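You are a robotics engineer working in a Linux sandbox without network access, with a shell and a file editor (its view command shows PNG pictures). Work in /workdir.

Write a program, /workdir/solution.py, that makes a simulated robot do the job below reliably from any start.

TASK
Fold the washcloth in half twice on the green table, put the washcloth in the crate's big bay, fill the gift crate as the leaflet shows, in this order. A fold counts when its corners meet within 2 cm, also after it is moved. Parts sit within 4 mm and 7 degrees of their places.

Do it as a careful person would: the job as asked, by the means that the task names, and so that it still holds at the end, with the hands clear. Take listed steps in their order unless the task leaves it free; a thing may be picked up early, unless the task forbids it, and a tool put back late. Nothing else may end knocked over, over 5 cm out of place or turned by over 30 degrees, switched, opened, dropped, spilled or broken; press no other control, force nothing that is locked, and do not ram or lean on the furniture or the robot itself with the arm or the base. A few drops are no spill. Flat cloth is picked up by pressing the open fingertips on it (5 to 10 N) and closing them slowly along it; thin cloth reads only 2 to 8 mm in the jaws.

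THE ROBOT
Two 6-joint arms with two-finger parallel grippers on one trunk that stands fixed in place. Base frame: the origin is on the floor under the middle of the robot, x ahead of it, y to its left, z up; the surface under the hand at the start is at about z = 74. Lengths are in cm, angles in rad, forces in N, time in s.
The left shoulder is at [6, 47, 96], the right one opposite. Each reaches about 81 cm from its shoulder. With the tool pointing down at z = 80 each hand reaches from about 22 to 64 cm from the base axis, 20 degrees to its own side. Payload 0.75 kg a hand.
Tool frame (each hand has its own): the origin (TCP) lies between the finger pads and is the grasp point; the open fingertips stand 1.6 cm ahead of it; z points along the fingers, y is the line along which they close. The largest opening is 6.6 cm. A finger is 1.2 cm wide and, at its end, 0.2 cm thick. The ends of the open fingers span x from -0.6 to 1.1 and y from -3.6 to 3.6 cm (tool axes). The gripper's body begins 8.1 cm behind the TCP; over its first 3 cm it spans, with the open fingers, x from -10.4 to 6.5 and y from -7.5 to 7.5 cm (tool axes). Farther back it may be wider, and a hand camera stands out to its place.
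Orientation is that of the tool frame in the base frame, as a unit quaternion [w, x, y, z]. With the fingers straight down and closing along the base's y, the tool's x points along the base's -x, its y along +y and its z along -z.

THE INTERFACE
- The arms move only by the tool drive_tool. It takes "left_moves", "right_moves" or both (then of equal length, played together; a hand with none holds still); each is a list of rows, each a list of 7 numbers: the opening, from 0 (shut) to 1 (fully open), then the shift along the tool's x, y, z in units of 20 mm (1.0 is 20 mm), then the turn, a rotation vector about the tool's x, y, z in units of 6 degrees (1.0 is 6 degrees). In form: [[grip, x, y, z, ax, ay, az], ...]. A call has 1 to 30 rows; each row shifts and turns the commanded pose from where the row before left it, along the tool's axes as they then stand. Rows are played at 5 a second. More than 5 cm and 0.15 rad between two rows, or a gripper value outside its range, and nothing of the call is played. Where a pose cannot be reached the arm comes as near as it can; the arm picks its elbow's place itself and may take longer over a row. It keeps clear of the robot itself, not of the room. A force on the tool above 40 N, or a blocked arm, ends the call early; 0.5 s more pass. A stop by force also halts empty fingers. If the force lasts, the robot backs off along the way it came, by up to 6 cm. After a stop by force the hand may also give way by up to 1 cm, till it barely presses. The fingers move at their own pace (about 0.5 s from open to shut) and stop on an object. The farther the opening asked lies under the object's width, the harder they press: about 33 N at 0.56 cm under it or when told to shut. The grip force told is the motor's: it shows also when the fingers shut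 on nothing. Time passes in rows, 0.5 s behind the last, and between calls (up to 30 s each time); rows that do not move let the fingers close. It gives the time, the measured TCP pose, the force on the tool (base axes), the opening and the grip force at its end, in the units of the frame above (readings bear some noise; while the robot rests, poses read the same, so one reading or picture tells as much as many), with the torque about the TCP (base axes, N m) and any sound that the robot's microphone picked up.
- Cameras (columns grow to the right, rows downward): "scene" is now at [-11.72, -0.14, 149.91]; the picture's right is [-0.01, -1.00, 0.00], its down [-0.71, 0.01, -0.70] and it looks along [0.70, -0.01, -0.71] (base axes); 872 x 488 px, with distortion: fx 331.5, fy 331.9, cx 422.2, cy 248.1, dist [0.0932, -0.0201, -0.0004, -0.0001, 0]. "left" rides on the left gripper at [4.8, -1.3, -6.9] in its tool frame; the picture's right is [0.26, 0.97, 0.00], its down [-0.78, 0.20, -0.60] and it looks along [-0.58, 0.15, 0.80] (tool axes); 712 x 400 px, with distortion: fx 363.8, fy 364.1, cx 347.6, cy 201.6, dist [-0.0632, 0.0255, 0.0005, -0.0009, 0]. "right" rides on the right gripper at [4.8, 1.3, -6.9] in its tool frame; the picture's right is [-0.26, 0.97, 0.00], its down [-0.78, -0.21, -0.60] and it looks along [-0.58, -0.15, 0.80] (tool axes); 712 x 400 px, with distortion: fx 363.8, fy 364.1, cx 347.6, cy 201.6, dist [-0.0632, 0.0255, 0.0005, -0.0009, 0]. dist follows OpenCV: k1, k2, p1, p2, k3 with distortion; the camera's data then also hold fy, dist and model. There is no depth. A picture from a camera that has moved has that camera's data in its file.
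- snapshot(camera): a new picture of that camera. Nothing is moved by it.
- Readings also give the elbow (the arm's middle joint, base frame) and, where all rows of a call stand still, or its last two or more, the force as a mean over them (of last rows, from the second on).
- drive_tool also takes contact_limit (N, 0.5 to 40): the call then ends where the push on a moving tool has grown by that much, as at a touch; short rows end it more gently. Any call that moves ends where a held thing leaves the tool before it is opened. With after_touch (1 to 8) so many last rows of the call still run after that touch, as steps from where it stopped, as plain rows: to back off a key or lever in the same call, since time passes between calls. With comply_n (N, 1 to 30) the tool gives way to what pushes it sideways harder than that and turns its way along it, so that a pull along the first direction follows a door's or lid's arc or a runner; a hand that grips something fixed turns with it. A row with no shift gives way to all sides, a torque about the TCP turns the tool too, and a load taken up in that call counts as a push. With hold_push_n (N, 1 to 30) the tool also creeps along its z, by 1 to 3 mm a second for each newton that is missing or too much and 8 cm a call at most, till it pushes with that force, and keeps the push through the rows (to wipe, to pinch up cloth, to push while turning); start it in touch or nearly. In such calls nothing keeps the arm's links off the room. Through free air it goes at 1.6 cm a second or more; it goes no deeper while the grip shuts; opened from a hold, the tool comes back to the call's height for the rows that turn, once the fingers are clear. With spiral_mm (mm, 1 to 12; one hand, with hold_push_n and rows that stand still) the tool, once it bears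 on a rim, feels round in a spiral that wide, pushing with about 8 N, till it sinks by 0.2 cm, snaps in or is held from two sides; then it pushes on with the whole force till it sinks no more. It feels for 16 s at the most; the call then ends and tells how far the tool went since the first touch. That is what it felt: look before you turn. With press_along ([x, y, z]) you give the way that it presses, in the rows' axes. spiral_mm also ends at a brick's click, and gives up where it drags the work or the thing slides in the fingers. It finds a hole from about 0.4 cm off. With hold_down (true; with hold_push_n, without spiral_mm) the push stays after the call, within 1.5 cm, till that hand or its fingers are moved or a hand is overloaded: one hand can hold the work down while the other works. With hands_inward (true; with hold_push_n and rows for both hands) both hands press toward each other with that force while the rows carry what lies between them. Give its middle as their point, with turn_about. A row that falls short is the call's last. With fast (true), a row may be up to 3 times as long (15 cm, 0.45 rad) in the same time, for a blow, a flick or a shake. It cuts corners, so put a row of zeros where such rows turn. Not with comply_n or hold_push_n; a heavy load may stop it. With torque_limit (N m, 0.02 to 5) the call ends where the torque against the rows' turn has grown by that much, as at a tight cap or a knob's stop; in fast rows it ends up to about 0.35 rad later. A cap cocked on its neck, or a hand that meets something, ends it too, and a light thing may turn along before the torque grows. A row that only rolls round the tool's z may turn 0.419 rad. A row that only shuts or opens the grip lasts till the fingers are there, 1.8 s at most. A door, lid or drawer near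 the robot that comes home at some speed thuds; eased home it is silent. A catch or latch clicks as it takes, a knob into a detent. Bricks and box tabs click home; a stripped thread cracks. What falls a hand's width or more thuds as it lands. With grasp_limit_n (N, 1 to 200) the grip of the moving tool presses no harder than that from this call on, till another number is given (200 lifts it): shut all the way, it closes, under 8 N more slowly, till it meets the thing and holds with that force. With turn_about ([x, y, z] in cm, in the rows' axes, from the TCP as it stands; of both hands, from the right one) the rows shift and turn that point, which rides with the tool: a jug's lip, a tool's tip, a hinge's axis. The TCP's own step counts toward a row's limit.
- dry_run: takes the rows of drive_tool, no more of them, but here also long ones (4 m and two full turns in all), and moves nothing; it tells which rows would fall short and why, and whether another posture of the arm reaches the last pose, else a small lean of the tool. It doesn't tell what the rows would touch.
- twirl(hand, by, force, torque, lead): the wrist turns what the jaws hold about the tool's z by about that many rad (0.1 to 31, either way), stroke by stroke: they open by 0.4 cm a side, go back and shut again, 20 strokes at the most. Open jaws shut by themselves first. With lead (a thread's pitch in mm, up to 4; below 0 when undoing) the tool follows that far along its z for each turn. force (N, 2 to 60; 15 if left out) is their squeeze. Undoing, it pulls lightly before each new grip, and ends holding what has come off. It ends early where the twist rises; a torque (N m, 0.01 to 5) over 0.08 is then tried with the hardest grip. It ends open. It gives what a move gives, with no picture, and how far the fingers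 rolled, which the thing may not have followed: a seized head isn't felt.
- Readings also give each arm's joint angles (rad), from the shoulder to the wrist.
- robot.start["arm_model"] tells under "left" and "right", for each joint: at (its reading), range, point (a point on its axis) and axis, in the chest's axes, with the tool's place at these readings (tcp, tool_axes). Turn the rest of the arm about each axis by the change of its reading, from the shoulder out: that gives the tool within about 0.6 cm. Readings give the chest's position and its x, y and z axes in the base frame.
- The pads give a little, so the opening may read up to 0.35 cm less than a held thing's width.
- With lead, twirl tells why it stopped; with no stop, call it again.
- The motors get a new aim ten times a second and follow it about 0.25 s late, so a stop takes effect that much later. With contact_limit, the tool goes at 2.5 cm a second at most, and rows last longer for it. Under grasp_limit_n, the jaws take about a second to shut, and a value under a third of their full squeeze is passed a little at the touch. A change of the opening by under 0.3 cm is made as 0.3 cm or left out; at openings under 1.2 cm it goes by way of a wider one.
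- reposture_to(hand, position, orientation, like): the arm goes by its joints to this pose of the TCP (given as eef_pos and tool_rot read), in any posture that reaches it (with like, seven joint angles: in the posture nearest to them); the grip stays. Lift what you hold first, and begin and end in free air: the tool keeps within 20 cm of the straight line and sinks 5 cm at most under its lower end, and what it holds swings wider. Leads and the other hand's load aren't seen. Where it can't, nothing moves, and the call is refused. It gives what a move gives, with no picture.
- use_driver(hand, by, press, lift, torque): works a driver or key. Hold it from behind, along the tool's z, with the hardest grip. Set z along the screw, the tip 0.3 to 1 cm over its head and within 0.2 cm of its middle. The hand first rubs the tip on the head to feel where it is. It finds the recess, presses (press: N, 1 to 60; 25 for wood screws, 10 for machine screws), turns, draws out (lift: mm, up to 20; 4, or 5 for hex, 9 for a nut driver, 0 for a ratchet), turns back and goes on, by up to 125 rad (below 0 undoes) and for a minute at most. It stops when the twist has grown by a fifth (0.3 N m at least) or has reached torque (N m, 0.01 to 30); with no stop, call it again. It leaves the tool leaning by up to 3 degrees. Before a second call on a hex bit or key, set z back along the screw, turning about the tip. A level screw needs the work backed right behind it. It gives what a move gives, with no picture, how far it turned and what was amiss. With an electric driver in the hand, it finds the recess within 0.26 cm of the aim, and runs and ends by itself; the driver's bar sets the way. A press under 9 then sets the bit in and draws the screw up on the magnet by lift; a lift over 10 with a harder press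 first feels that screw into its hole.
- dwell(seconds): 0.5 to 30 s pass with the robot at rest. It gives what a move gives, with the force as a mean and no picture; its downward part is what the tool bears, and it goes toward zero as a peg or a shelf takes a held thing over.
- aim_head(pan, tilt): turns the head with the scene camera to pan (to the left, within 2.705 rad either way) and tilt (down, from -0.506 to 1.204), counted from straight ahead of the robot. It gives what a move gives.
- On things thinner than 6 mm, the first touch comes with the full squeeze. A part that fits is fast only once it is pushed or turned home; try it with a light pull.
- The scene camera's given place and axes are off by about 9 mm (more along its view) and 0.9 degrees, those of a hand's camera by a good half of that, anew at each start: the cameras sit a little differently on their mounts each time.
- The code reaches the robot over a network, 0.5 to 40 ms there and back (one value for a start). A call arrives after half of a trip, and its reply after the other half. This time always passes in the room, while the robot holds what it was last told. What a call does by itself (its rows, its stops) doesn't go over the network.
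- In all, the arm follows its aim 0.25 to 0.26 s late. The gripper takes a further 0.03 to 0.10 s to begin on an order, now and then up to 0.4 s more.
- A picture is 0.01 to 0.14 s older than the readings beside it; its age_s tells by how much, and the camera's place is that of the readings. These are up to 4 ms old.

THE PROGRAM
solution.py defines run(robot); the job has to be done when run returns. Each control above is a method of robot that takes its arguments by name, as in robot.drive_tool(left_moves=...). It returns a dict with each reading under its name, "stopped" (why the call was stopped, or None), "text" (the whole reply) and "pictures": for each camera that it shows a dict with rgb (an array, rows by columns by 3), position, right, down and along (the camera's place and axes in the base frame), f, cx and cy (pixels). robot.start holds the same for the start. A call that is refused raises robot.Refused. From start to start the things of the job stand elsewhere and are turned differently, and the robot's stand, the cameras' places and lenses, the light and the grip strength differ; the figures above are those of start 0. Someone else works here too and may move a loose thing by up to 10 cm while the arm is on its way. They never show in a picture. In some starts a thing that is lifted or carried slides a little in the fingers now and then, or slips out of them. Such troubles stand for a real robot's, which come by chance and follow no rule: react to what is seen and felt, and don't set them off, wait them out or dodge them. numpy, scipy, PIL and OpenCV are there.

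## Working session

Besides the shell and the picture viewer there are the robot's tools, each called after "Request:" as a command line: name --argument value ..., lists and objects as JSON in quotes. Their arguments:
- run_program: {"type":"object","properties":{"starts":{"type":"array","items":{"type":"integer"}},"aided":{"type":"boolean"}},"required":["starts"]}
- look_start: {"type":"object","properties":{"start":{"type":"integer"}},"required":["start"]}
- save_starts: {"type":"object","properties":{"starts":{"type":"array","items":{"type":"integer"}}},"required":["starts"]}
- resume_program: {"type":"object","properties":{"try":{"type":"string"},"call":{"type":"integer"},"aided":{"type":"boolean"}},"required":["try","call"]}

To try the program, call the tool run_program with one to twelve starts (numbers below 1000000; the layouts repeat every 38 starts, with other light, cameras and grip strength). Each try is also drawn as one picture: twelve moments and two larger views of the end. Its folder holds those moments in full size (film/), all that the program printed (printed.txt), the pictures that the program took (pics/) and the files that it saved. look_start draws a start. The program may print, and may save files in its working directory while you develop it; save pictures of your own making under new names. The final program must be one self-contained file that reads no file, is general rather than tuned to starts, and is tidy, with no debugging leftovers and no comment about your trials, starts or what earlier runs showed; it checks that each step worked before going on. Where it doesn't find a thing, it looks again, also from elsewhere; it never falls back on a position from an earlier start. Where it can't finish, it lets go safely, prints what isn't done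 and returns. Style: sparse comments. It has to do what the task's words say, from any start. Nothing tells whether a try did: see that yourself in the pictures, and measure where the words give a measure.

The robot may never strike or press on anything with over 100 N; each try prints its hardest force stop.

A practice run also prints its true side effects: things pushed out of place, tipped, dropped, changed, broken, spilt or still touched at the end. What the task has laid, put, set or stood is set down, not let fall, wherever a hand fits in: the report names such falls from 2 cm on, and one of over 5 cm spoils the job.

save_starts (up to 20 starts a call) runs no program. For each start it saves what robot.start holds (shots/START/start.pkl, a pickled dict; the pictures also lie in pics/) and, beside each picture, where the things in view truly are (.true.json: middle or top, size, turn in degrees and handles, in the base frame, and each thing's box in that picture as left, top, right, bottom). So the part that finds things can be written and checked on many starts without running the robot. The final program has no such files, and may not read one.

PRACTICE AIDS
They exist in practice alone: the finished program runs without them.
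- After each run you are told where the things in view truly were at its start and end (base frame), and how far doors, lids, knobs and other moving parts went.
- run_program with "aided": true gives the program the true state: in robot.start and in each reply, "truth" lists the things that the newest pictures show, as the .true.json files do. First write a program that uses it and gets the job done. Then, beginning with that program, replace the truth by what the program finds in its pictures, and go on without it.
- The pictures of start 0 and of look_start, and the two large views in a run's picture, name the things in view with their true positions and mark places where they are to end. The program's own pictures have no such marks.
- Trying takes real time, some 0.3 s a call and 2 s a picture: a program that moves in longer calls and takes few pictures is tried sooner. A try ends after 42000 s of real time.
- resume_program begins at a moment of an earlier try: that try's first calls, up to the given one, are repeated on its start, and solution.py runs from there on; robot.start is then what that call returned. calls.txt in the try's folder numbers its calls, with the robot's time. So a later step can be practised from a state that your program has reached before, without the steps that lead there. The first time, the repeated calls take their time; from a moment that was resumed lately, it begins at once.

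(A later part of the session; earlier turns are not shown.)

```bash
cd /workdir && cat src/c_robot.py src/e_setup.py
```

```text
from src.b_vision import *


# Arms

LOW = vec(-3.054, -1.815, 0.035, -3.054, -1.833, -3.054)
HIGH = vec(3.054, 1.222, 3.107, 3.054, 2.199, 3.054)
EASY_LOW = vec(-1.7, -1.3, 0.5, -2.6, 0.3, -2.93)
EASY_HIGH = vec(1.7, 1.15, 2.8, 2.6, 2.12, 2.93)
UPPER, FORE, HAND = vec(5.955, 0, 30), 30.0, 19.97
OPEN = 6.6
FINGER_LINES = (((0.877, 0.244, 1.45), (1.62, 1.802, -2.2)), ((0.3, -0.016, 1.516), (-0.3, -0.013, 1.494)),
                ((-0.139, -0.005, 1.45), (-1.956, 0.496, -3.6)))
FINGER_HULLS = (
    [(0.85, -0.02, 1.55), (0.85, 0.25, 1.55), (-0.2, -0.02, 1.55), (-0.2, 0.25, 1.55), (1.7, 1.95, -2.5),
     (1.9, 0.45, -3.6), (1.9, 2.3, -3.6), (-2.6, 0.6, -5.4), (-2.6, 2.3, -5.4)],
    [(x, y, z) for y in (0.45, 2.55) for x, z in ((1.9, -3.6), (2.6, -4.35), (2.9, -5.2), (2.7, -6.2), (-2.6, -6.2))])


def prism(outline, half, step=1.2):
    """Points round an outline in x and z, drawn out to either side in y."""
    corners = np.array(outline, float)
    rim = np.vstack([np.linspace(a, b, int(np.linalg.norm(b - a) / step) + 1, endpoint=False)
                     for a, b in zip(corners, np.roll(corners, -1, 0))])
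    return np.array([(x, y, z) for x, z in rim for y in np.linspace(-half, half, int(2 * half / step) + 2)])


FINGER = np.array([(x, y, z) for z in np.linspace(1.6, -8, 17)
                   for x in np.linspace(np.interp(-z, (-1.6, 3.6, 5), (-0.4, -2.4, -2.8)),
                                        np.interp(-z, (-1.6, 2.4, 3.6), (0.9, 1.9, 2.9)), 4)
                   for y in np.linspace(np.interp(-z, (0, 3.6), (0, 0.4)), np.interp(-z, (-1.6, 3.6), (0.27, 2.5)), 4)])
PALM = (prism([(-2.7, -8.1), (2.8, -8.1), (2.8, -10.7), (-2.7, -10.7)], 7.5),
        prism([(2.8, -8.3), (4.3, -7.6), (5.3, -6.8), (6.6, -8.2), (5.5, -9.4), (2.8, -9.2)], 2.2),
        prism([(-3.2, -11), (-6.2, -11.4), (-10.4, -9.7), (-11.4, -12), (-7.3, -14), (-3.2, -14)], 2.3))


class Trouble(Exception):
    pass


class Slip(Trouble):
    pass


def shoulder(name):
    return vec(6, 47 * SIDE[name], 96)


def links(name, q):
    s = -SIDE[name]
    T = pose(shoulder(name), rexp(Z * s * q[0]))
    out = [T]
    for p, turn in ((0 * Z, Y * q[1]), (UPPER, Y * q[2]), (FORE * Z, Z * s * q[3]), (0 * Z, Y * q[4]),
                    (HAND * Z, Z * s * q[5])):
        T = T @ pose(p, rexp(turn))
        out.append(T)
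    return out


def forward(name, q):
    return links(name, q)[-1]


def inverse(name, T):
    s = -SIDE[name]
    w = T[:3, 3] - HAND * T[:3, 2] - shoulder(name)
    upper, bend = np.linalg.norm(UPPER), np.arctan2(UPPER[0], UPPER[2])
    c = (w @ w - upper ** 2 - FORE ** 2) / (2 * upper * FORE)
    elbow = np.arccos(np.clip(c, -1, 1))
    lean = np.arctan2(np.hypot(w[0], w[1]), w[2]) - np.arctan2(FORE * np.sin(elbow), upper + FORE * np.cos(elbow))
    pan = np.arctan2(w[1], w[0])
    W = (rexp(Z * pan) @ rexp(Y * (lean + elbow))).T @ T[:3, :3]
    return vec(s * pan, lean - bend, elbow + bend, s * np.arctan2(W[1, 2], W[0, 2]),
               np.arccos(np.clip(W[2, 2], -1, 1)), s * np.arctan2(W[2, 1], -W[2, 0]))


def slopes(f, n, h=1e-4):
    """Twist of the pose f(x), in its own frame, for each part of x near 0."""
    back = inv(f(np.zeros(n)))
    return np.array([untwist(back @ f(h * e)) for e in np.eye(n)]).T / h


class Arm:
    """An arm whose poses are true ones: the readings' errors, once estimated, are taken out."""

    def __init__(self, name):
        self.name, self.side = name, SIDE[name]
        self.error = np.zeros(18)
        along, right = unit(vec(-0.577, 0.153 * self.side, 0.802)), unit(vec(0.256 * self.side, 0.967, 0))
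        down = unit(np.cross(along, right))
        self.mount = pose((4.76, -1.26 * self.side, -7.0), np.c_[np.cross(down, along), down, along])
        self.way, self.trim = np.zeros(6), np.zeros(6)
        self.opening = OPEN
        self.travel, self.load = np.zeros(6), np.zeros((0, 3))
        self.q = self.aim = self.command = self.width = self.force = None
        self.lost = True

    def read(self, reply):
        q = np.delete(np.array(reply[self.name + "_joint angles"], float), 2)
        T = forward(self.name, q)
        J = T[:3, :3] @ slopes(lambda d: forward(self.name, q + d), 6)[:3]
        self.q = q + J.T @ np.linalg.solve(J @ J.T + 100 * np.eye(3), reply[self.name + "_eef_pos"] - T[:3, 3])
        self.width = reply[self.name + "_grip_width"]
        self.force = np.array(reply[self.name + "_wrist_force"], float)

    def base(self, error):
        return pose(shoulder(self.name)) @ twist(error[:6]) @ pose(-shoulder(self.name))

    def tool(self, q=None, error=None):
        error = self.error if error is None else error
        return self.base(error) @ forward(self.name, (self.q if q is None else q) + error[6:12] + error[12:])

    def camera(self):
        return self.tool() @ self.mount

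    def target(self):
        return self.tool(self.aim)

    def joints(self, T):
        return inverse(self.name, inv(self.base(self.error)) @ T) - self.error[6:12] - self.error[12:]

    def reaches(self, T, spare=0.0):
        q = self.joints(T)
        return bool((q > EASY_LOW + spare).all() and (q < EASY_HIGH - spare).all())

    def adrift(self):
        """Tells whether the commanded pose is unknown, or has wandered from where it is thought to be."""
        return self.lost or np.abs(self.q - self.aim - self.trim).max() > 0.02

    def stretch(self, q):
        return np.linalg.norm((links(self.name, q)[3][:3, 3] - shoulder(self.name))[:2])

    def order(self, q):
        """The pose to command so that the joints, with their sag and friction, come to q."""
        reach = self.stretch(q)
        sag = vec(0, -0.45 * reach, -5.5, 0, -3, 0)
        friction = vec(1.6, 0.8 + 0.23 * reach, 5.3, 2.6, 3.5, 2.0)
        self.way = np.where(np.abs(q - self.aim) > 7e-4, np.sign(q - self.aim), self.way)
        self.travel += np.abs(q - self.aim)
        self.aim = q
        return forward(self.name, np.clip(q + (sag + friction * self.way) / 1000 + self.trim, LOW + 0.02, HIGH - 0.02))

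    def line(self, *poses, start=None, step=3.0, turn=0.1):
        """Joint angles, a row apart, along straight lines through the poses."""
        start = self.aim if start is None else start
        path, A = [], self.tool(start)
        for B in poses:
            d = untwist(inv(A) @ B)
            n = int(max(np.linalg.norm(d[:3]) / step, np.linalg.norm(d[3:]) / turn)) + 1
            path += [self.joints(blend(A, B, (i + 1) / n)) for i in range(n)]
            A = B
        steps = np.abs(np.diff([start, *path], axis=0))
        if steps.max() > 0.6 or np.min(path, 0)[2] < 0.25 or (np.abs(np.array(path)[:, [3, 5]]) > 3.03).any():
            raise Trouble(f"the {self.name} arm cannot follow a path")
        return path

    def swing(self, goal, start=None, step=3.0, turn=0.1):
        """Joint angles, a row apart, as the joints turn evenly to those of goal."""
        start = self.aim if start is None else start
        T = [self.tool(start + (goal - start) * t) for t in np.linspace(0, 1, 7)]
        d = np.array([untwist(inv(a) @ b) for a, b in zip(T, T[1:])])
        n = int(6 * max(np.linalg.norm(d[:, :3], axis=1).max() / step, np.linalg.norm(d[:, 3:], axis=1).max() / turn))
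        return [start + (goal - start) * t for t in np.linspace(0, 1, n + 2)[1:]]

    def eased(self, path):
        """Far out, the shoulder stalls unless it rises slowly."""
        rows = []
        for a, b in zip([self.aim, *path], path):
            n = int(max(0, a[1] - b[1]) / np.interp(self.stretch(a), (48, 53, 56), (0.15, 0.04, 0.018))) + 1
            rows += list(np.linspace(a, b, n + 1)[1:])
        return rows

    def finger_points(self, points, width=None):
        half = Y * (self.width if width is None else width) / 2
        return [(np.array(points, float) + half) * (1, s, 1) for s in (-1, 1)]

    def hull(self, q, width=None):
        """Points of the hand and forearm, each with a radius, in the base frame."""
        frames = [self.base(self.error) @ T for T in links(self.name, q + self.error[6:12] + self.error[12:])]
        P = apply(frames[5], np.vstack([*self.finger_points(FINGER, self.opening if width is None else width),
                                        *PALM, self.load]))
        wrist = frames[3][:3, 3]
        spine = np.vstack([np.linspace(apply(frames[5], -13 * Z), wrist, 3), np.linspace(wrist, frames[2][:3, 3], 9)])
        return np.vstack([P, spine]), np.r_[np.zeros(len(P)), 3.5, 4.0, np.full(len(spine) - 2, 4.5)]

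    def mask_fingers(self, view):
        for hull in FINGER_HULLS:
            for P in self.finger_points(hull):
                C = apply(inv(self.mount), P)
                C[:, 2] = np.maximum(C[:, 2], 0.3)
                view.cover((C[:, None] + np.linspace(0, 1, 9)[:, None, None, None] * (C[None] - C[:, None])).reshape(-1, 3))

    def mask_arm(self, view, camera):
        """Leaves this arm out of another camera's picture."""
        frames = [inv(camera) @ self.base(self.error) @ T for T in links(self.name, self.q + self.error[6:12])]
        for P in (*self.finger_points(FINGER), *PALM):
            view.cover(apply(frames[5], P))
        joints = [apply(frames[5], -12 * Z), *(frames[i][:3, 3] for i in (3, 2, 1))]
        ball = 4.5 * unit(np.array(list(product((-1, 0, 1), repeat=3)), float))
        for a, b in zip(joints, joints[1:]):
            view.cover((np.linspace(a, b, 6)[:, None] + ball).reshape(-1, 3))

    def fit_mount(self, view):
        """Finds how the camera sits on the hand from the outline of the open fingers."""
        view.free[:] = True
        P, D, step = [], [], []
        for (a, b), n, sign in zip(np.array(FINGER_LINES), (30, 8, 30), (-1, 1, 1)):
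            for s, p in zip((-1, 1), self.finger_points(a + np.linspace(0.03, 1, n)[:, None] * (b - a))):
                P.append(p)
                D.append(np.tile(unit(b - a) * (1, s, 1), (n, 1)))
                step.append(np.full((n, 3), 60.0 * s * sign))
        edges = np.vstack(P), np.vstack(D), np.vstack(step), np.ones(sum(map(len, P)))
        J = slopes(lambda d: inv(self.mount @ twist(d)), 6)
        cov = J @ np.diag(vec(0.4, 0.4, 0.65, 0.006, 0.006, 0.006) ** 2) @ J.T
        nominal = inv(self.mount)
        fits = [fit_edges(view, M, edges, cov) for M in search_edges(view, nominal, edges, cov)]
        M, _, share = max(fits, key=lambda fit: fit[2])
        if share > 0.7:
            self.mount = inv(fit_edges(view, M, edges, cov, (2, 1.5, 1), nominal)[0])
        return share > 0.7


class Body:
    """Moves both arms."""

    def __init__(self, robot):
        self.robot = robot
        self.left, self.right = self.arms = Arm("left"), Arm("right")
        for arm in self.arms:
            arm.read(robot.start)
            arm.aim, arm.command = arm.q, forward(arm.name, arm.q)

    def note(self, *words):
        pass

    def call(self, control, **arguments):
        reply = getattr(self.robot, control)(**arguments)
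        for arm in self.arms:
            arm.read(reply)
        return reply

    def anchor(self, arm):
        """Rows are relative; a move by the joints sets the commanded pose anew. Failing that, it is estimated."""
        arm.aim, arm.trim = arm.q, np.zeros(6)
        T = arm.command = arm.order(arm.q)
        x, y, z, w = Rotation.from_matrix(T[:3, :3]).as_quat().tolist()
        try:
            self.call("reposture_to", hand=arm.name, position=T[:3, 3].tolist(), orientation=[w, x, y, z])
        except self.robot.Refused:
            arm.lost = True
        else:
            arm.lost = False

    def play(self, paths, openings=None, **options):
        """Plays joint paths of one or both arms together. Gives why it stopped early, or None."""
        count = max(map(len, paths.values()))
        for first in range(0, count, 30):
            moves = {}
            for arm, path in paths.items():
                rows = moves[arm.name + "_moves"] = []
                for i in range(first, min(first + 30, count)):
                    if openings and arm in openings:
                        arm.opening = openings[arm][min(i, len(openings[arm]) - 1)]
                    T = arm.order(path[min(i, len(path) - 1)])
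                    d = untwist(inv(arm.command) @ T)
                    d /= max(1, np.linalg.norm(d[:3]) / 4.9, np.linalg.norm(d[3:]) / 0.148)
                    arm.command = arm.command @ twist(d)
                    rows.append(np.r_[np.clip(arm.opening / OPEN, 0, 1), d[:3] / 2, d[3:] / np.radians(6)].tolist())
            stopped = self.call("drive_tool", **moves, **options)["stopped"]
            for arm in paths:
                if stopped or np.abs(arm.q - arm.aim).max() > 0.15:
                    arm.aim, arm.command, arm.lost = arm.q, forward(arm.name, arm.q), True
                    stopped = stopped or "fell short"
            if stopped:
                return stopped
        return None

    def go(self, arm, *poses, step=3.0, turn=0.1):
        return self.play({arm: arm.line(*poses, step=step, turn=turn)})

    def settle(self, goals, within=0.1, tries=4):
        """In free air, trims the commands until the tools rest at their goals."""
        for _ in range(tries):
            paths = {}
            for arm, T in goals.items():
                miss = untwist(inv(arm.tool()) @ T)
                if np.linalg.norm(miss[:3]) + 8 * np.linalg.norm(miss[3:]) > within:
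                    arm.trim = np.clip(arm.trim + np.clip(arm.aim - arm.q, -0.02, 0.02), -0.04, 0.04)
                    arm.aim = arm.q
                    paths[arm] = arm.line(T)
            if not paths or self.play(paths):
                return

    def grip(self, arm, opening, rows=2, **options):
        return self.play({arm: [arm.aim] * rows}, {arm: [opening]}, **options)
from src.d_world import *


# Getting ready

PLATFORM = Shape([(-30, 18.3, -60, 60, 0, 83.1, "black")], step=50)
PARK = {name: pose((32, 50 * side, 99), DOWN) for name, side in SIDE.items()}
PANS = (-0.1, 0.3, -0.5)


def facing(yaw, lean=0.0):
    """Fingers down, camera looking toward yaw; a lean swings the fingertips that way."""
    return rz(yaw) @ ry(-lean) @ DOWN


def tip_pose(p, R):
    return pose(p - 1.6 * R[:, 2], R)


def bearing(arm, p):
    d = vec(*p[:2]) - shoulder(arm.name)[:2]
    return np.degrees(np.arctan2(d[1], d[0]))


def vantage(arm, target, R, distance, spot=(0, -0.3)):
    """The tool's pose from which the hand's camera shows a target at a spot of its picture."""
    return pose(target - distance * R @ arm.mount[:3, :3] @ unit(vec(*spot, 1)) - R @ arm.mount[:3, 3], R)


def apart(one, other):
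    """The distance between two arms' hulls."""
    (P, r), (Q, s) = one, other
    thin = cKDTree(P[r == 0]).query(Q)[0] - s
    thick = np.linalg.norm(P[r > 0][:, None] - Q, axis=2) - r[r > 0][:, None] - s
    return min(thin.min(), thick.min())


class Setup:
    def __init__(self, robot):
        self.body = Body(robot)
        self.world = World(self.body)
        self.left, self.right = self.arms = self.body.arms
        self.pan = None

    def room(self, arm, q, width=None, without=(), floor=True):
        P, radius = arm.hull(q, width)
        return min(self.world.clearance(P, radius, without, floor), (PLATFORM.distance(P) - radius).min())

    def fits(self, arm, poses, width=None, without=(), least=0.3):
        """Tells whether an arm reaches all the poses and touches nothing there but the table."""
        return all(arm.reaches(T, 0.02) for T in poses) and all(
            self.room(arm, arm.joints(T), width, without, False) > least for T in poses)

    def raised(self, arm, T, height):
        """Joint angles for a pose higher up, and nearer or more upright where it has to be."""
        back = unit((shoulder(arm.name) - T[:3, 3]) * (1, 1, 0))
        up = shifted(T, Z * max(0, height - T[2, 3]))
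        upright = pose(up[:3, 3], rexp(np.cross(T[:3, 2], -Z)) @ T[:3, :3])
        poses = (shifted(blend(up, upright, t), back * d) for d in range(0, 20, 2) for t in (0, 0.3, 0.6, 1))
        return arm.joints(next((U for U in poses if arm.reaches(U)), T))

    def route(self, arm, goal):
        """The lowest of a few ways to a goal that keeps clear of things."""
        here, end = arm.target(), arm.joints(goal)
        ends = [(T[:3, 3], self.room(arm, q)) for T, q in ((here, arm.aim), (goal, end))]
        ways = []
        for height in (0, 84, 89, 94, 100, 107):
            stops = [arm.aim] + [self.raised(arm, T, height) for T in (here, goal) if T[2, 3] < height - 1] + [end]
            spare = min(self.room(arm, q) - min(
                [2.0] + [room - 0.2 + 0.15 * np.linalg.norm(arm.tool(q)[:3, 3] - p) for p, room in ends])
                for a, b in zip(stops, stops[1:]) for q in arm.swing(b, a, step=2.0))
            ways.append((spare, [q for a, b in zip(stops, stops[1:]) for q in arm.swing(b, a, step=4.0, turn=0.135)]))
            if spare >= 0:
                break
        spare, path = max(ways, key=lambda way: way[0])
        if spare < -1.0:
            raise Trouble(f"the {arm.name} arm has no free way")
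        return path

    def travel(self, goals, last=None):
        """Takes hands to their goals; one of them may be held back to arrive last."""
        for _ in range(3):
            for arm in goals:
                if arm.adrift():
                    self.body.anchor(arm)
            paths = {arm: arm.eased(self.route(arm, goal)) for arm, goal in goals.items()}
            if last:
                wait = max(len(path) for arm, path in paths.items() if arm is not last) + 4 - len(paths[last])
                paths[last] = [last.aim] * wait + paths[last]
            stopped = self.body.play(paths)
            if not stopped:
                return
            if "left the tool" in stopped:
                raise Slip("something has slipped out of the fingers")
            self.body.play({arm: arm.swing(arm.aim + (0, -0.07, -0.03, 0, 0.1, 0), step=0.9) for arm in goals})
        raise Trouble(f"an arm was stopped on its way ({stopped})")

    def sweep(self, keys, step=1.5, **options):
        """Moves hands in step with each other along straight lines through their poses."""
        paths = {arm: [] for arm in keys}
        for legs in zip(*(zip([arm.target(), *poses], poses) for arm, poses in keys.items())):
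            moves = np.array([untwist(inv(A) @ B) for A, B in legs])
            n = int(max(np.linalg.norm(moves[:, :3], axis=1).max() / step,
                        np.linalg.norm(moves[:, 3:], axis=1).max() / 0.12)) + 1
            for arm, (A, B) in zip(keys, legs):
                paths[arm] += [arm.joints(blend(A, B, (i + 1) / n)) for i in range(n)]
        return self.body.play(paths, **options)

    def park(self, *arms):
        goals = {arm: PARK[arm.name] for arm in arms or self.arms
                 if arm.lost or not np.allclose(arm.target(), PARK[arm.name], atol=0.3)}
        if goals:
            self.travel(goals)

    def gaze(self, pan):
        if pan != self.pan:
            self.pan = pan
            self.body.call("aim_head", pan=pan, tilt=0.85)

    def overlook(self, arm, target, yaw, distance=30):
        """A pose from which a hand's camera shows a target, or None."""
        poses = (vantage(arm, target, facing(yaw, lean), distance) for lean in range(0, 60, 5))
        return next((T for T in poses if arm.reaches(T)), None)

    def other_views(self):
        """Pictures from ever more places, for something that did not show."""
        for arm, x, y in ((self.right, 66, -45), (self.right, 64, -18), (self.right, 40, -33), (self.left, 45, 33),
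                          (self.left, 58, 8)):
            T = self.overlook(arm, vec(x, y, TABLE + 3), bearing(arm, (x, y)), 36)
            if T is not None:
                self.park(*(other for other in self.arms if other is not arm))
                self.travel({arm: T})
                yield self.world.look(arm)
        self.park()
        for pan in (*PANS[1:], PANS[0]):
            self.gaze(pan)
            yield self.world.look()

    def survey(self):
        """With both hands parked, sees where everything stands now. Gives the jars that do not show."""
        world = self.world
        self.park()
        self.gaze(PANS[0])
        view = world.look()
        lost = [name for name in ("crate", "rack") if not world.track(view, name) and name not in world.found]
        if world.front is None:
            world.find_table(view)
        if world.leaflet is None:
            world.find_leaflet(view)
        missing = [paint for paint in JARS if paint not in world.packed and not world.find_jar(view, paint)]
        for name in lost:
            if not any(world.find(view, name) for view in self.other_views()):
                raise Trouble(f"the {name} was not found")
        return missing

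    def inspect(self, views):
        """Lets hands look at the crate or the rack: views gives each a name, a target and a heading."""
        goals = {arm: self.overlook(arm, target, yaw) for arm, (_, target, yaw) in views.items()}
        goals = {arm: T for arm, T in goals.items() if T is not None}
        if goals:
            self.travel(goals)
        for arm in goals:
            self.world.observe(self.world.look(arm), views[arm][0])

    def prepare(self):
        """Finds the things, and learns from several views how far the cameras and arms are off."""
        world = self.world
        self.park()
        for arm in self.arms:
            for yaw in (25, -25, None):
                if arm.fit_mount(world.look(arm)):
                    break
                if yaw is None:
                    raise Trouble(f"the {arm.name} camera does not show the fingers")
                self.travel({arm: pose((40, 35 * arm.side, 96), facing(yaw, -15))})
        self.survey()
        crate, rack = (apply(world.place(name), 3 * Z) for name in ("crate", "rack"))
        for yaw in (0, 80, -80):
            self.inspect({self.left: ("rack", rack, -yaw), self.right: ("crate", crate, yaw)})
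        self.park(self.right)
        self.inspect({self.left: ("crate", crate + 10 * Y, -70)})
        world.leaflet = None
```

```bash
cd /workdir && cat src/f_cloth.py src/i_job.py
```

```text
from src.e_setup import *


# The washcloth

SHEET = 29.6
SKEW = 28
DRAPE = ((19, 15.8, 12), (18, 14.8, 15), (9.6, 11.8, 50), (4.3, 6, 55), (0, 1.2, 30))
STRIP = np.array([(x, y, z) for y in np.linspace(-15.4, 15.4, 22) for x in np.linspace(-2, 21, 17)
                  for z in ((0.5,) if x < 14 else (1.2, 5))])


def sharp_corner(P, corner, inward):
    """Where the two edges that leave a corner of an outline meet."""
    lines = []
    for turn in (45, -45):
        d = rz(turn)[:2, :2] @ inward
        n = vec(-d[1], d[0])
        along, off, fit = (P - corner) @ d, (P - corner) @ n, vec(0, 0)
        for within in (1.5, 0.6, 0.25):
            m = (along > 1) & (along < 6) & (np.abs(off - np.polyval(fit, along)) < np.minimum(within, 0.8 * along))
            if m.sum() < 15 or np.ptp(along[m]) < 1.5:
                return corner
            fit = np.polyfit(along[m], off[m], 1)
        lines.append((n - fit[0] * d, fit[1]))
    return corner + np.linalg.solve([line[0] for line in lines], [line[1] for line in lines])


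def squared(P):
    """The frame of the smallest rectangle round an outline, its x most nearly ahead, and the outline in it."""
    middle, _, _, yaw = rectangle(P)
    T = pose((*middle, TABLE), rexp(Z * ((yaw + np.pi / 4) % (np.pi / 2) - np.pi / 4)))
    return T, apply(inv(T), P)


def ends(Q, row, within=1.2):
    """The right and the left end of an outline along one of its rows; NaN where it does not show."""
    y = Q[np.abs(Q[:, 0] - row) < within, 1]
    return [np.median(y[m]) if m.sum() > 3 else np.nan for m in (y < y.min(initial=99) + 0.8, y > y.max(initial=-99) - 0.8)]


def far_edge(Q, y):
    return Q[np.abs(Q[:, 1] - y) < 1, 0].max()


def edge_pose(T, row, y, height, roll, lean):
    """Fingertips at a place of the frame T, closing along its y; a roll swings them that way."""
    return T @ tip_pose(vec(row, y, height), rx(roll) @ facing(0, lean))


def edge_pinch(T, row, edge, lean, opening, bunch, heights, rolls):
    """Poses for a pinch in which one finger pins the cloth while the other pushes its edge up against it."""
    return [edge_pose(T, row, edge - 0.55 + (opening + k * (opening - bunch)) / 2, np.interp(k, (0, 1), heights),
                      np.interp(k, (0, 1), rolls), lean) for k in np.linspace(0, 1, 11)]


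def crease_pinch(T, row, edge, lean):
    """The roll keeps the outer finger on the table, where it scoops up the lowest layer too."""
    return edge_pinch(T, row, edge, lean, 6.5, 1.6, (0.6, 0.4), (12, 28))


def fold_way(T, row, right, middle, lean):
    """Poses that carry the strip's right end from above its middle most of the way over to the left end."""
    stop = 2 * middle - right - 7.2
    return [edge_pose(T, row + 0.2, y, height, roll, lean) for y, height, roll in
            ((middle - 6, 9, 10), (middle - 1, 8.5, 18), (stop - 2, 6.8, 26), (stop, 4.6, 30))]


def followed(before, after):
    """How the left end of an outline has moved."""
    after = after[after[:, 1] > after[:, 1].max() - 9]
    M, tree = pose(Y * (after[:, 1].max() - before[:, 1].max())), cKDTree(before)
    for _ in range(40):
        gap, nearest = tree.query(apply(inv(M), after))
        near = gap <= np.percentile(gap, 90)
        P, Q = before[nearest[near]], after[near]
        C = (P - P.mean(0)).T @ (Q - Q.mean(0))
        R = rexp(Z * np.arctan2(C[0, 1] - C[1, 0], C[0, 0] + C[1, 1]))
        M = pose(Q.mean(0) - R @ P.mean(0), R)
    return M


def off_middle(Q, tips):
    """How far the line midway between an outline's near and far edge lies beyond each fingertip."""
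    rows = [(y, Q[np.abs(Q[:, 1] - y) < 0.5, 0]) for y in np.arange(-11.0, 12)]
    middles = [(y, (np.median(x[x < -4]) + np.median(x[x > 4])) / 2) for y, x in rows if (x < -4).any() and (x > 4).any()]
    if len(middles) < 6:
        return np.zeros(len(tips))
    slope, offset = theilslopes(*np.array(middles).T[::-1], method="joint")[:2]
    return offset + slope * tips[:, 1] - tips[:, 0]


def drape_way(arm, T, half, lean):
    """Poses that lay the hanging cloth down toward the robot; a flat descent keeps its edges from tucking in."""
    return [T @ tip_pose(vec(x, arm.side * half, height), ry(-tilt) @ facing(-90 * arm.side, lean))
            for x, height, tilt in DRAPE]


class Cramped(Trouble):
    pass


class Folding(Setup):
    def outline(self, height, bare=False):
        """The cloth's outline in the scene camera's picture; with bare, only where the table shows beside it."""
        view = self.world.look()
        mask = cv2.morphologyEx(view.mask("cloth").astype(np.uint8), cv2.MORPH_OPEN, np.ones((3, 3)))
        if mask.sum() < 300:
            return np.zeros((0, 3))
        warm = view.img[..., 0] + view.img[..., 1] - 2 * view.img[..., 2]
        level = (np.median(warm[mask > 0]) + np.median(warm[view.mask("table")])) / 2
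        warm = np.where(cv2.dilate(mask, np.ones((5, 5))) > 0, warm, 0)
        warm = np.where(cv2.morphologyEx(mask, cv2.MORPH_CLOSE, np.ones((7, 7))) > 0, np.maximum(warm, level + 20), warm)
        uv = (blobs(cv2.resize(warm.astype(np.float32), None, fx=3, fy=3) > level, 0)[0] - 1) / 3
        if bare:
            uv = uv[view.sample(uv, cv2.blur(view.mask("table").astype(np.float32), (7, 7))) > 0.2]
        return on_plane(view, self.world.camera(view), uv, TABLE + height)

    def pinch(self, poses, outline, opening, bunch, push, least):
        """Presses the open fingertips on the cloth, closes them along it and lifts. Tells whether all hands hold."""
        body = self.body
        above = {arm: shifted(T[0], 3.2 * Z) for arm, T in poses.items()}
        for arm in poses:
            arm.opening = opening
        self.travel(above)
        body.settle(above, 0.2)
        now = self.outline(outline[0, 2] - TABLE, bare=True)
        if len(now) < 50 or np.median(cKDTree(outline).query(now)[0]) > 0.5:
            return False
        stopped = self.sweep({arm: T[:1] for arm, T in poses.items()}, 0.8)
        stopped = stopped or body.play({arm: [arm.aim] * 4 for arm in poses}, hold_push_n=push)
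        stopped = stopped or body.play({arm: [arm.joints(U) for U in T[1:] + T[-1:]] for arm, T in poses.items()},
                                       {arm: [*np.linspace(opening, bunch, 11)[1:], 0] for arm in poses},
                                       hold_push_n=push)
        body.note("pinch", stopped, [(untwist(inv(T[-1]) @ arm.tool())[:3], arm.width) for arm, T in poses.items()])
        if stopped or min(arm.width for arm in poses) < least:
            body.play({arm: [arm.aim] * 2 for arm in poses}, {arm: [opening] for arm in poses})
        stopped = self.sweep({arm: [shifted(T[-1], 3.5 * Z)] for arm, T in poses.items()}, 1.2) or stopped
        for arm in poses:
            body.anchor(arm)
        body.note("lifted", stopped, [arm.width for arm in poses])
        return not stopped and all(least <= arm.width < bunch + 1 for arm in poses)

    def make_room(self):
        """Draws the crate 2 cm away from the cloth, by the wall between its bays."""
        arm, crate = self.right, self.world.place("crate")
        way = [edge_pose(crate, 0, y, height, 0, 5) for y, height in ((0, 8), (0, 3.5), (-4.9, 3.5), (-1, 3.5), (-1, 8))]
        arm.opening = 1.0
        self.travel({arm: way[0]})
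        self.sweep({arm: way[1:]}, 0.8)
        self.world.loosen("crate", 0.7)

    def strip_places(self, least):
        """Frames in which the cloth can be laid down as a strip and folded again, the roomiest first."""
        world, places = self.world, []
        crate = world.place("crate")
        finger = np.array([(x, -18.7, 0) for x in (6, 10.5)])
        for yaw, x, y in product(range(-20, 21, 5), np.arange(27.5, 44, 1.5), crate[1, 3] + np.arange(33, 41, 0.4)):
            T = pose((x, y, TABLE), rz(yaw))
            P = apply(T, STRIP)
            if P[:, 0].min() > world.front + 1 and (least < 0 or (abs(yaw) <= 10 and x < 37)):
                room = min(1.2, world.clearance(P, floor=False) + 0.3, apply(inv(crate) @ T, finger)[:, 1].min() - 17.0)
                places.append((room - 0.025 * abs(yaw) - 0.06 * x - 0.02 * y, room, T))
        for _, room, T in sorted(places, key=lambda place: -place[0]):
            if room > least and self.second_plan(T, 6.8, -15.4, 0) is not None:
                yield T

    def second_plan(self, T, row, right, middle):
        """The pinch for the second fold, its lean, and the frame to which the strip is drawn to be within reach."""
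        arm = self.right
        for least, lean in ((least, lean) for least in (0.2, -0.2) for lean in (5, 15, 25)):
            pinch = edge_pinch(T, row, right, lean, 5.4, 0.9, (0.3, 0.4), (4, 8))
            for pull in np.arange(0, 13, 1.5) if self.fits(arm, pinch[:1], 5.4, least=least) else ():
                U = T @ pose(-pull * Y)
                way = fold_way(U, row, right, middle, lean)
                if self.fits(arm, [*way, shifted(way[-1], 6.8 * T[:3, 1] - 2 * Z)], 1) and self.fits(
                        arm, crease_pinch(U, row, middle + 2, max(lean, 12))[::10], 6.5):
                    return pinch, lean, U
        return None

    def drape_plan(self, T, corners, room):
        """For both hands: poses that pinch the cloth on its middle line, and those that lay it down."""
        pinches = {}
        for arm, (near, far) in ((self.left, corners[[0, 3]]), (self.right, corners[[1, 2]])):
            pinches[arm] = []
            for least, inset, lean in product((0.5, 0.1), (3.6, 4.1, 5.45), (9, 13, 5, 17, 21, 25, 29)):
                p = vec(*(near + far) / 2 - arm.side * vec(0.25, inset) + (0.1, 0), 0.25 + 0.45 * np.sin(np.radians(lean - 5)))
                pinch = [T @ tip_pose(p, facing(-90 * arm.side - SKEW * max(0, 1 - k / 9), lean)) @ pose(-0.45 * X)
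                         for k in range(11)]
                if self.fits(arm, [pinch[0], pinch[-1]], 5, least=least) and arm.reaches(shifted(pinch[-1], 10 * Z)):
                    pinches[arm].append((pinch, SHEET / 2 - inset - 0.5, lean))
        for strip in self.strip_places(room) if all(pinches.values()) else ():
            plan = {}
            for arm in self.arms:
                for pinch, half, lean in pinches[arm][:14]:
                    way = drape_way(arm, strip, half, lean)
                    if self.fits(arm, way, 1):
                        plan[arm] = pinch, [shifted(pinch[-1], 10 * Z), *way]
                        break
            if len(plan) == 2:
                return plan
        raise Cramped("there is no room to fold the washcloth")

    def fold_first(self, outline, room, picky):
        """Lifts the cloth by its middle line, so that the halves hang together, and lays it down.
        The fingers start askew: that shifts the halves by what the outer one loses in the second fold."""
        T, Q = squared(outline)
        Q = Q[:, :2]
        corners = np.array([sharp_corner(Q, Q[np.argmax(Q @ d)], -unit(vec(*d)))
                            for d in ((-1, 1), (-1, -1), (1, -1), (1, 1))])
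        plan = self.drape_plan(T, corners, room)
        pinches = {arm: plan[arm][0] for arm in plan}
        if self.pinch(pinches, outline, 5.0, 0, 9, 0.15):
            self.drape(T, plan, picky)
        else:
            self.spread(pinches)

    def drape(self, T, plan, picky):
        pinches = {arm: plan[arm][0] for arm in plan}
        if not self.held_evenly(T, pinches) and picky:
            return self.spread(pinches)
        if not self.sweep({arm: plan[arm][1][:2] for arm in plan}, 2.0):
            self.sweep({arm: plan[arm][1][2:] for arm in plan})
        self.body.play({arm: [arm.aim] * 3 + arm.line(shifted(arm.target(), 4 * Z), step=1.5) for arm in plan},
                       {arm: [1, 1.8] for arm in plan})

    def held_evenly(self, T, pinches):
        """Tells whether both halves are equally long. The hands lean out of the way, so that the far edge shows."""
        keys = {}
        for arm, pinch in pinches.items():
            poses = [shifted(pinch[-1] @ pose(1.6 * Z, ry(-lean)) @ pose(-1.6 * Z), 3.7 * Z) for lean in (22, 15, 8, 0)]
            keys[arm] = [next((U for U in poses if self.fits(arm, [U], 1)), poses[-1])]
        self.sweep(keys)
        tips = apply(inv(T), [apply(arm.tool(), 1.6 * Z) for arm in pinches])
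        off = off_middle(apply(inv(T), self.outline(0.3, bare=True)), tips)
        self.body.note("off middle", off, tips)
        return np.abs(off).max() < 1.15

    def spread(self, pinches):
        """Undoes a pinch: the fingers open while they press, which pushes the cloth flat again."""
        shut = {arm: pinch[-1:] for arm, pinch in pinches.items()}
        if any(arm.opening == 0 for arm in pinches) and not self.sweep(shut, 0.8):
            self.body.play({arm: [arm.aim] * 13 for arm in pinches},
                           {arm: [0, *np.linspace(0.6, OPEN, 11)] for arm in pinches}, hold_push_n=4)
        self.sweep({arm: [shifted(T[0], 5 * Z)] for arm, T in shut.items()}, 1.2)
        for arm in pinches:
            self.body.anchor(arm)

    def fold_second(self, outline):
        """Carries the strip's right end over until the crease lies on the strip's middle."""
        arm = self.right
        T, Q = squared(outline)
        row = Q[:, 0].max() - 6.7
        right, middle = ends(Q, row)[0], np.mean(ends(Q, row + 4))
        plan = self.second_plan(T, row, right, middle)
        if plan is None:
            raise Cramped("there is no room for the second fold")
        pinch, lean, drawn = plan
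        if self.pinch({arm: pinch}, outline, 5.4, 0.9, 7, 0.53) and not self.sweep(
                {arm: fold_way(drawn, row, right, middle, lean)[:1]}):
            T = T @ followed(Q, apply(inv(T), self.outline(outline[0, 2] - TABLE, bare=True)))
            across = np.clip(far_edge(Q, Q[:, 1].max() - 2) - far_edge(Q, right + 3.4), -1.5, 1.5)
            self.body.note("drawn", untwist(inv(drawn) @ T), row, right, middle, across)
            if not self.sweep({arm: fold_way(T, row + across, right, middle, lean)[1:]}):
                self.lay_over(T, row, middle)
        self.release(arm, 5.0, 1)

    def lay_over(self, T, row, middle):
        """A high pull rolls the crease on; a low one rolls it only to a known place, and then drags the cloth.
        From that place a last, measured high pull brings the ends together."""
        arm = self.right

        def pull(y, z=0):
            for roll in (0, 4, 8):
                U = shifted(arm.target() @ pose(1.6 * Z, rx(-roll)) @ pose(-1.6 * Z), T[:3, :3] @ (0, y + roll / 20, z))
                if self.fits(arm, [U @ pose(2.2 * Y)], 1, least=0):
                    self.body.note("pull", y, z, roll)
                    return not self.sweep({arm: [U]}, 0.6)
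            return False

        def measure():
            Q = apply(inv(T), self.outline(1.2, bare=True))
            return ends(Q[Q[:, 1] < middle + 4], row - 1, 4)[0] - middle, ends(Q, row - 3, 2.5)[1]

        def taken_up():
            """How far over the fingertips are; above the height of a high pull, rising counts too."""
            return (apply(inv(T) @ arm.tool(), 1.6 * Z) - 4.6 * Z) @ (0, 1, 0.33)

        crease, first = crease, left = measure()
        self.body.note("crease high", crease, first)
        for _ in range(5):
            room = np.fmin(1.0, first - 6.5 - taken_up())
            if not crease < -0.5 or room < 0.2 or not pull(min(-crease, room)):
                break
            crease = measure()[0]
            self.body.note("crease high", crease)
        pull(0.4, -2)
        if crease < 0.1:
            for _ in range(5):
                moved, left = pull(0.8), measure()[1]
                if not (moved and left - first < 0.2):
                    break
            goal = np.fmin(taken_up() + 0.8, left - 5.35)
            self.body.note("tip low", apply(inv(T) @ arm.tool(), 1.6 * Z), left, goal - taken_up())
            pull(-0.1, 2)
            for _ in range(3):
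                self.body.note("tip high", apply(inv(T) @ arm.tool(), 1.6 * Z), goal - taken_up())
                if goal - taken_up() < 0.08 or not pull(goal - taken_up()):
                    break
            self.body.note("tip top", apply(inv(T) @ arm.tool(), 1.6 * Z), goal - taken_up())
            pull(0.5, -2)

    def release(self, arm, opening, side):
        """Opens while the finger that lies on the cloth stays where it is, and draws back."""
        T, widths = arm.target(), np.linspace(min(arm.width, opening), opening, 5)
        path = [arm.joints(T @ pose(Y * side * (width - widths[0]) / 2)) for width in widths[1:]]
        path += arm.line(arm.tool(path[-1]) @ pose(-7 * Z), start=path[-1])
        self.body.play({arm: path}, {arm: widths[1:]})

    def stow(self, outline):
        """Takes the folded cloth by its last crease and draws it over the crate's rim into the big bay,
        just so far that its loose edges slide down the walls, which square them."""
        arm, world = self.right, self.world
        T, Q = squared(outline)

        def way(x=1.3, end=6.0):
            return [edge_pose(world.place("crate"), x, y, height, roll, 5) for y, height, roll in
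                    ((22, 7.3, 10), (14.1, 7.3, 5), (11, 5.6, 5), (8.5, 4.3, 5), (end, 1.9, 8), (6.0, 1.9, 8))]

        for lean in (5, 12, 19, 26):
            pinch = crease_pinch(T, 0, ends(Q, 0)[0], lean)
            if self.fits(arm, [pinch[0], pinch[-1], shifted(pinch[-1], 3.5 * Z)], 6.5) and self.fits(arm, way(), 1.5):
                break
        else:
            raise Trouble("the folded washcloth is out of reach")
        if self.pinch({arm: pinch}, outline, 6.5, 1.6, 7, 0.7) and not self.sweep({arm: way()[:1]}):
            world.track(world.look(), "crate")
            Q = apply(inv(world.place("crate")), self.outline(1.3))
            corner = max(Q[Q[:, 1] > 26], key=lambda p: p[0] + p[1], default=(8.6, 28.5, 0))
            x = np.clip(10.6 - corner[0], 1.2, 2.7)
            if not self.sweep({arm: way(x)[1:3]}):
                trailing = ends(apply(inv(world.place("crate")), self.outline(5.2)), 7, 3)[1]
                self.body.note("trailing", corner, trailing)
                self.sweep({arm: way(x, np.clip(24.6 - np.nan_to_num(trailing), 3.0, 6.0))[3:]}, 1.0)
        self.release(arm, 6.4, -1)
        arm.opening = OPEN

    def pack_cloth(self):
        """Does to the cloth whatever its shape shows to be next."""
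        folds = nudges = 0
        for attempt in range(12):
            self.survey()
            for pan in PANS:
                self.gaze(pan)
                outline = self.outline((0.3, 0.8, 1.3)[folds])
                if len(outline):
                    break
            else:
                raise Trouble("the washcloth was not found")
            T, Q = squared(outline)
            size = np.ptp(Q[:, :2], axis=0)
            self.body.note("cloth", T[:2, 3], size)
            if folds == 2 and (np.abs(apply(inv(self.world.place("crate")), T[:3, 3])[:2] - (0, 6.7)) < 4).all():
                return
            halved = size < 0.65 * SHEET
            folds = int(halved.sum())
            if (size < np.where(halved, 0.42, 0.85) * SHEET).any() or (halved[1] and not halved[0]):
                raise Trouble("the washcloth lies crumpled")
            try:
                if folds:
                    (self.fold_second, self.stow)[folds - 1](outline)
                else:
                    self.fold_first(outline, -0.5 if nudges else 0.5, picky=attempt < 3 + nudges)
            except Cramped:
                if nudges == 2:
                    raise
                nudges += 1
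                self.make_room()
        raise Trouble("the washcloth could not be picked up")
from src.h_jars import *


# The job

class Job(Packing):
    def steps(self):
        plates = [(name, self.pack_plate, index) for index, name in enumerate(
            ("the long divider", "the first short divider", "the second short divider", "the gift card"))]
        jars = [(f"the {paint} jar", self.pack_jar, paint) for paint in JARS]
        return [("finding things", self.prepare), ("the washcloth", self.pack_cloth), *plates[:3], *jars, plates[3],
                ("clearing the hands", self.park)]

    def set_down(self, arm):
        """Lowers what a hand holds onto the nearest free spot of the table."""
        world, T = self.world, arm.target()
        if world.holder is arm and arm.width > 0.04:
            low = shifted(T, Z * (TABLE - apply(T, arm.load)[:, 2].min()))
            shifts = (table_spots(world.front + 6, 64, -45, 45, 3) - low[:3, 3]) * (1, 1, 0)
            poses = (shifted(low, d) for d in shifts[np.argsort(np.linalg.norm(shifts, axis=1))])
            goal = next((U for U in poses if self.fits(arm, [U, shifted(U, 4 * Z)], OPEN, least=1.5)), None)
            if goal is not None:
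                self.travel({arm: shifted(goal, 4 * Z)})
            self.body.play({arm: arm.line(low if goal is None else goal, step=0.5)}, contact_limit=15)

    def open_hand(self, arm):
        if self.world.holder is arm:
            self.world.drop()
        if arm.opening == 0:
            self.body.grip(arm, min(OPEN, arm.width + 1.2))
            self.body.go(arm, arm.target() @ pose(-7 * Z), step=1.8)

    def let_go(self):
        for arm, action in product(self.arms, (self.set_down, self.open_hand, self.park)):
            try:
                action(arm)
            except (Trouble, self.body.robot.Refused):
                continue


def run(robot):
    job = Job(robot)
    steps = job.steps()
    for done, (_, step, *arguments) in enumerate(steps):
        try:
            step(*arguments)
        except (Trouble, robot.Refused) as trouble:
            job.let_go()
            print(f"Stopped: {trouble}. Not done: {', '.join(name for name, *_ in steps[done:])}.")
            return
```

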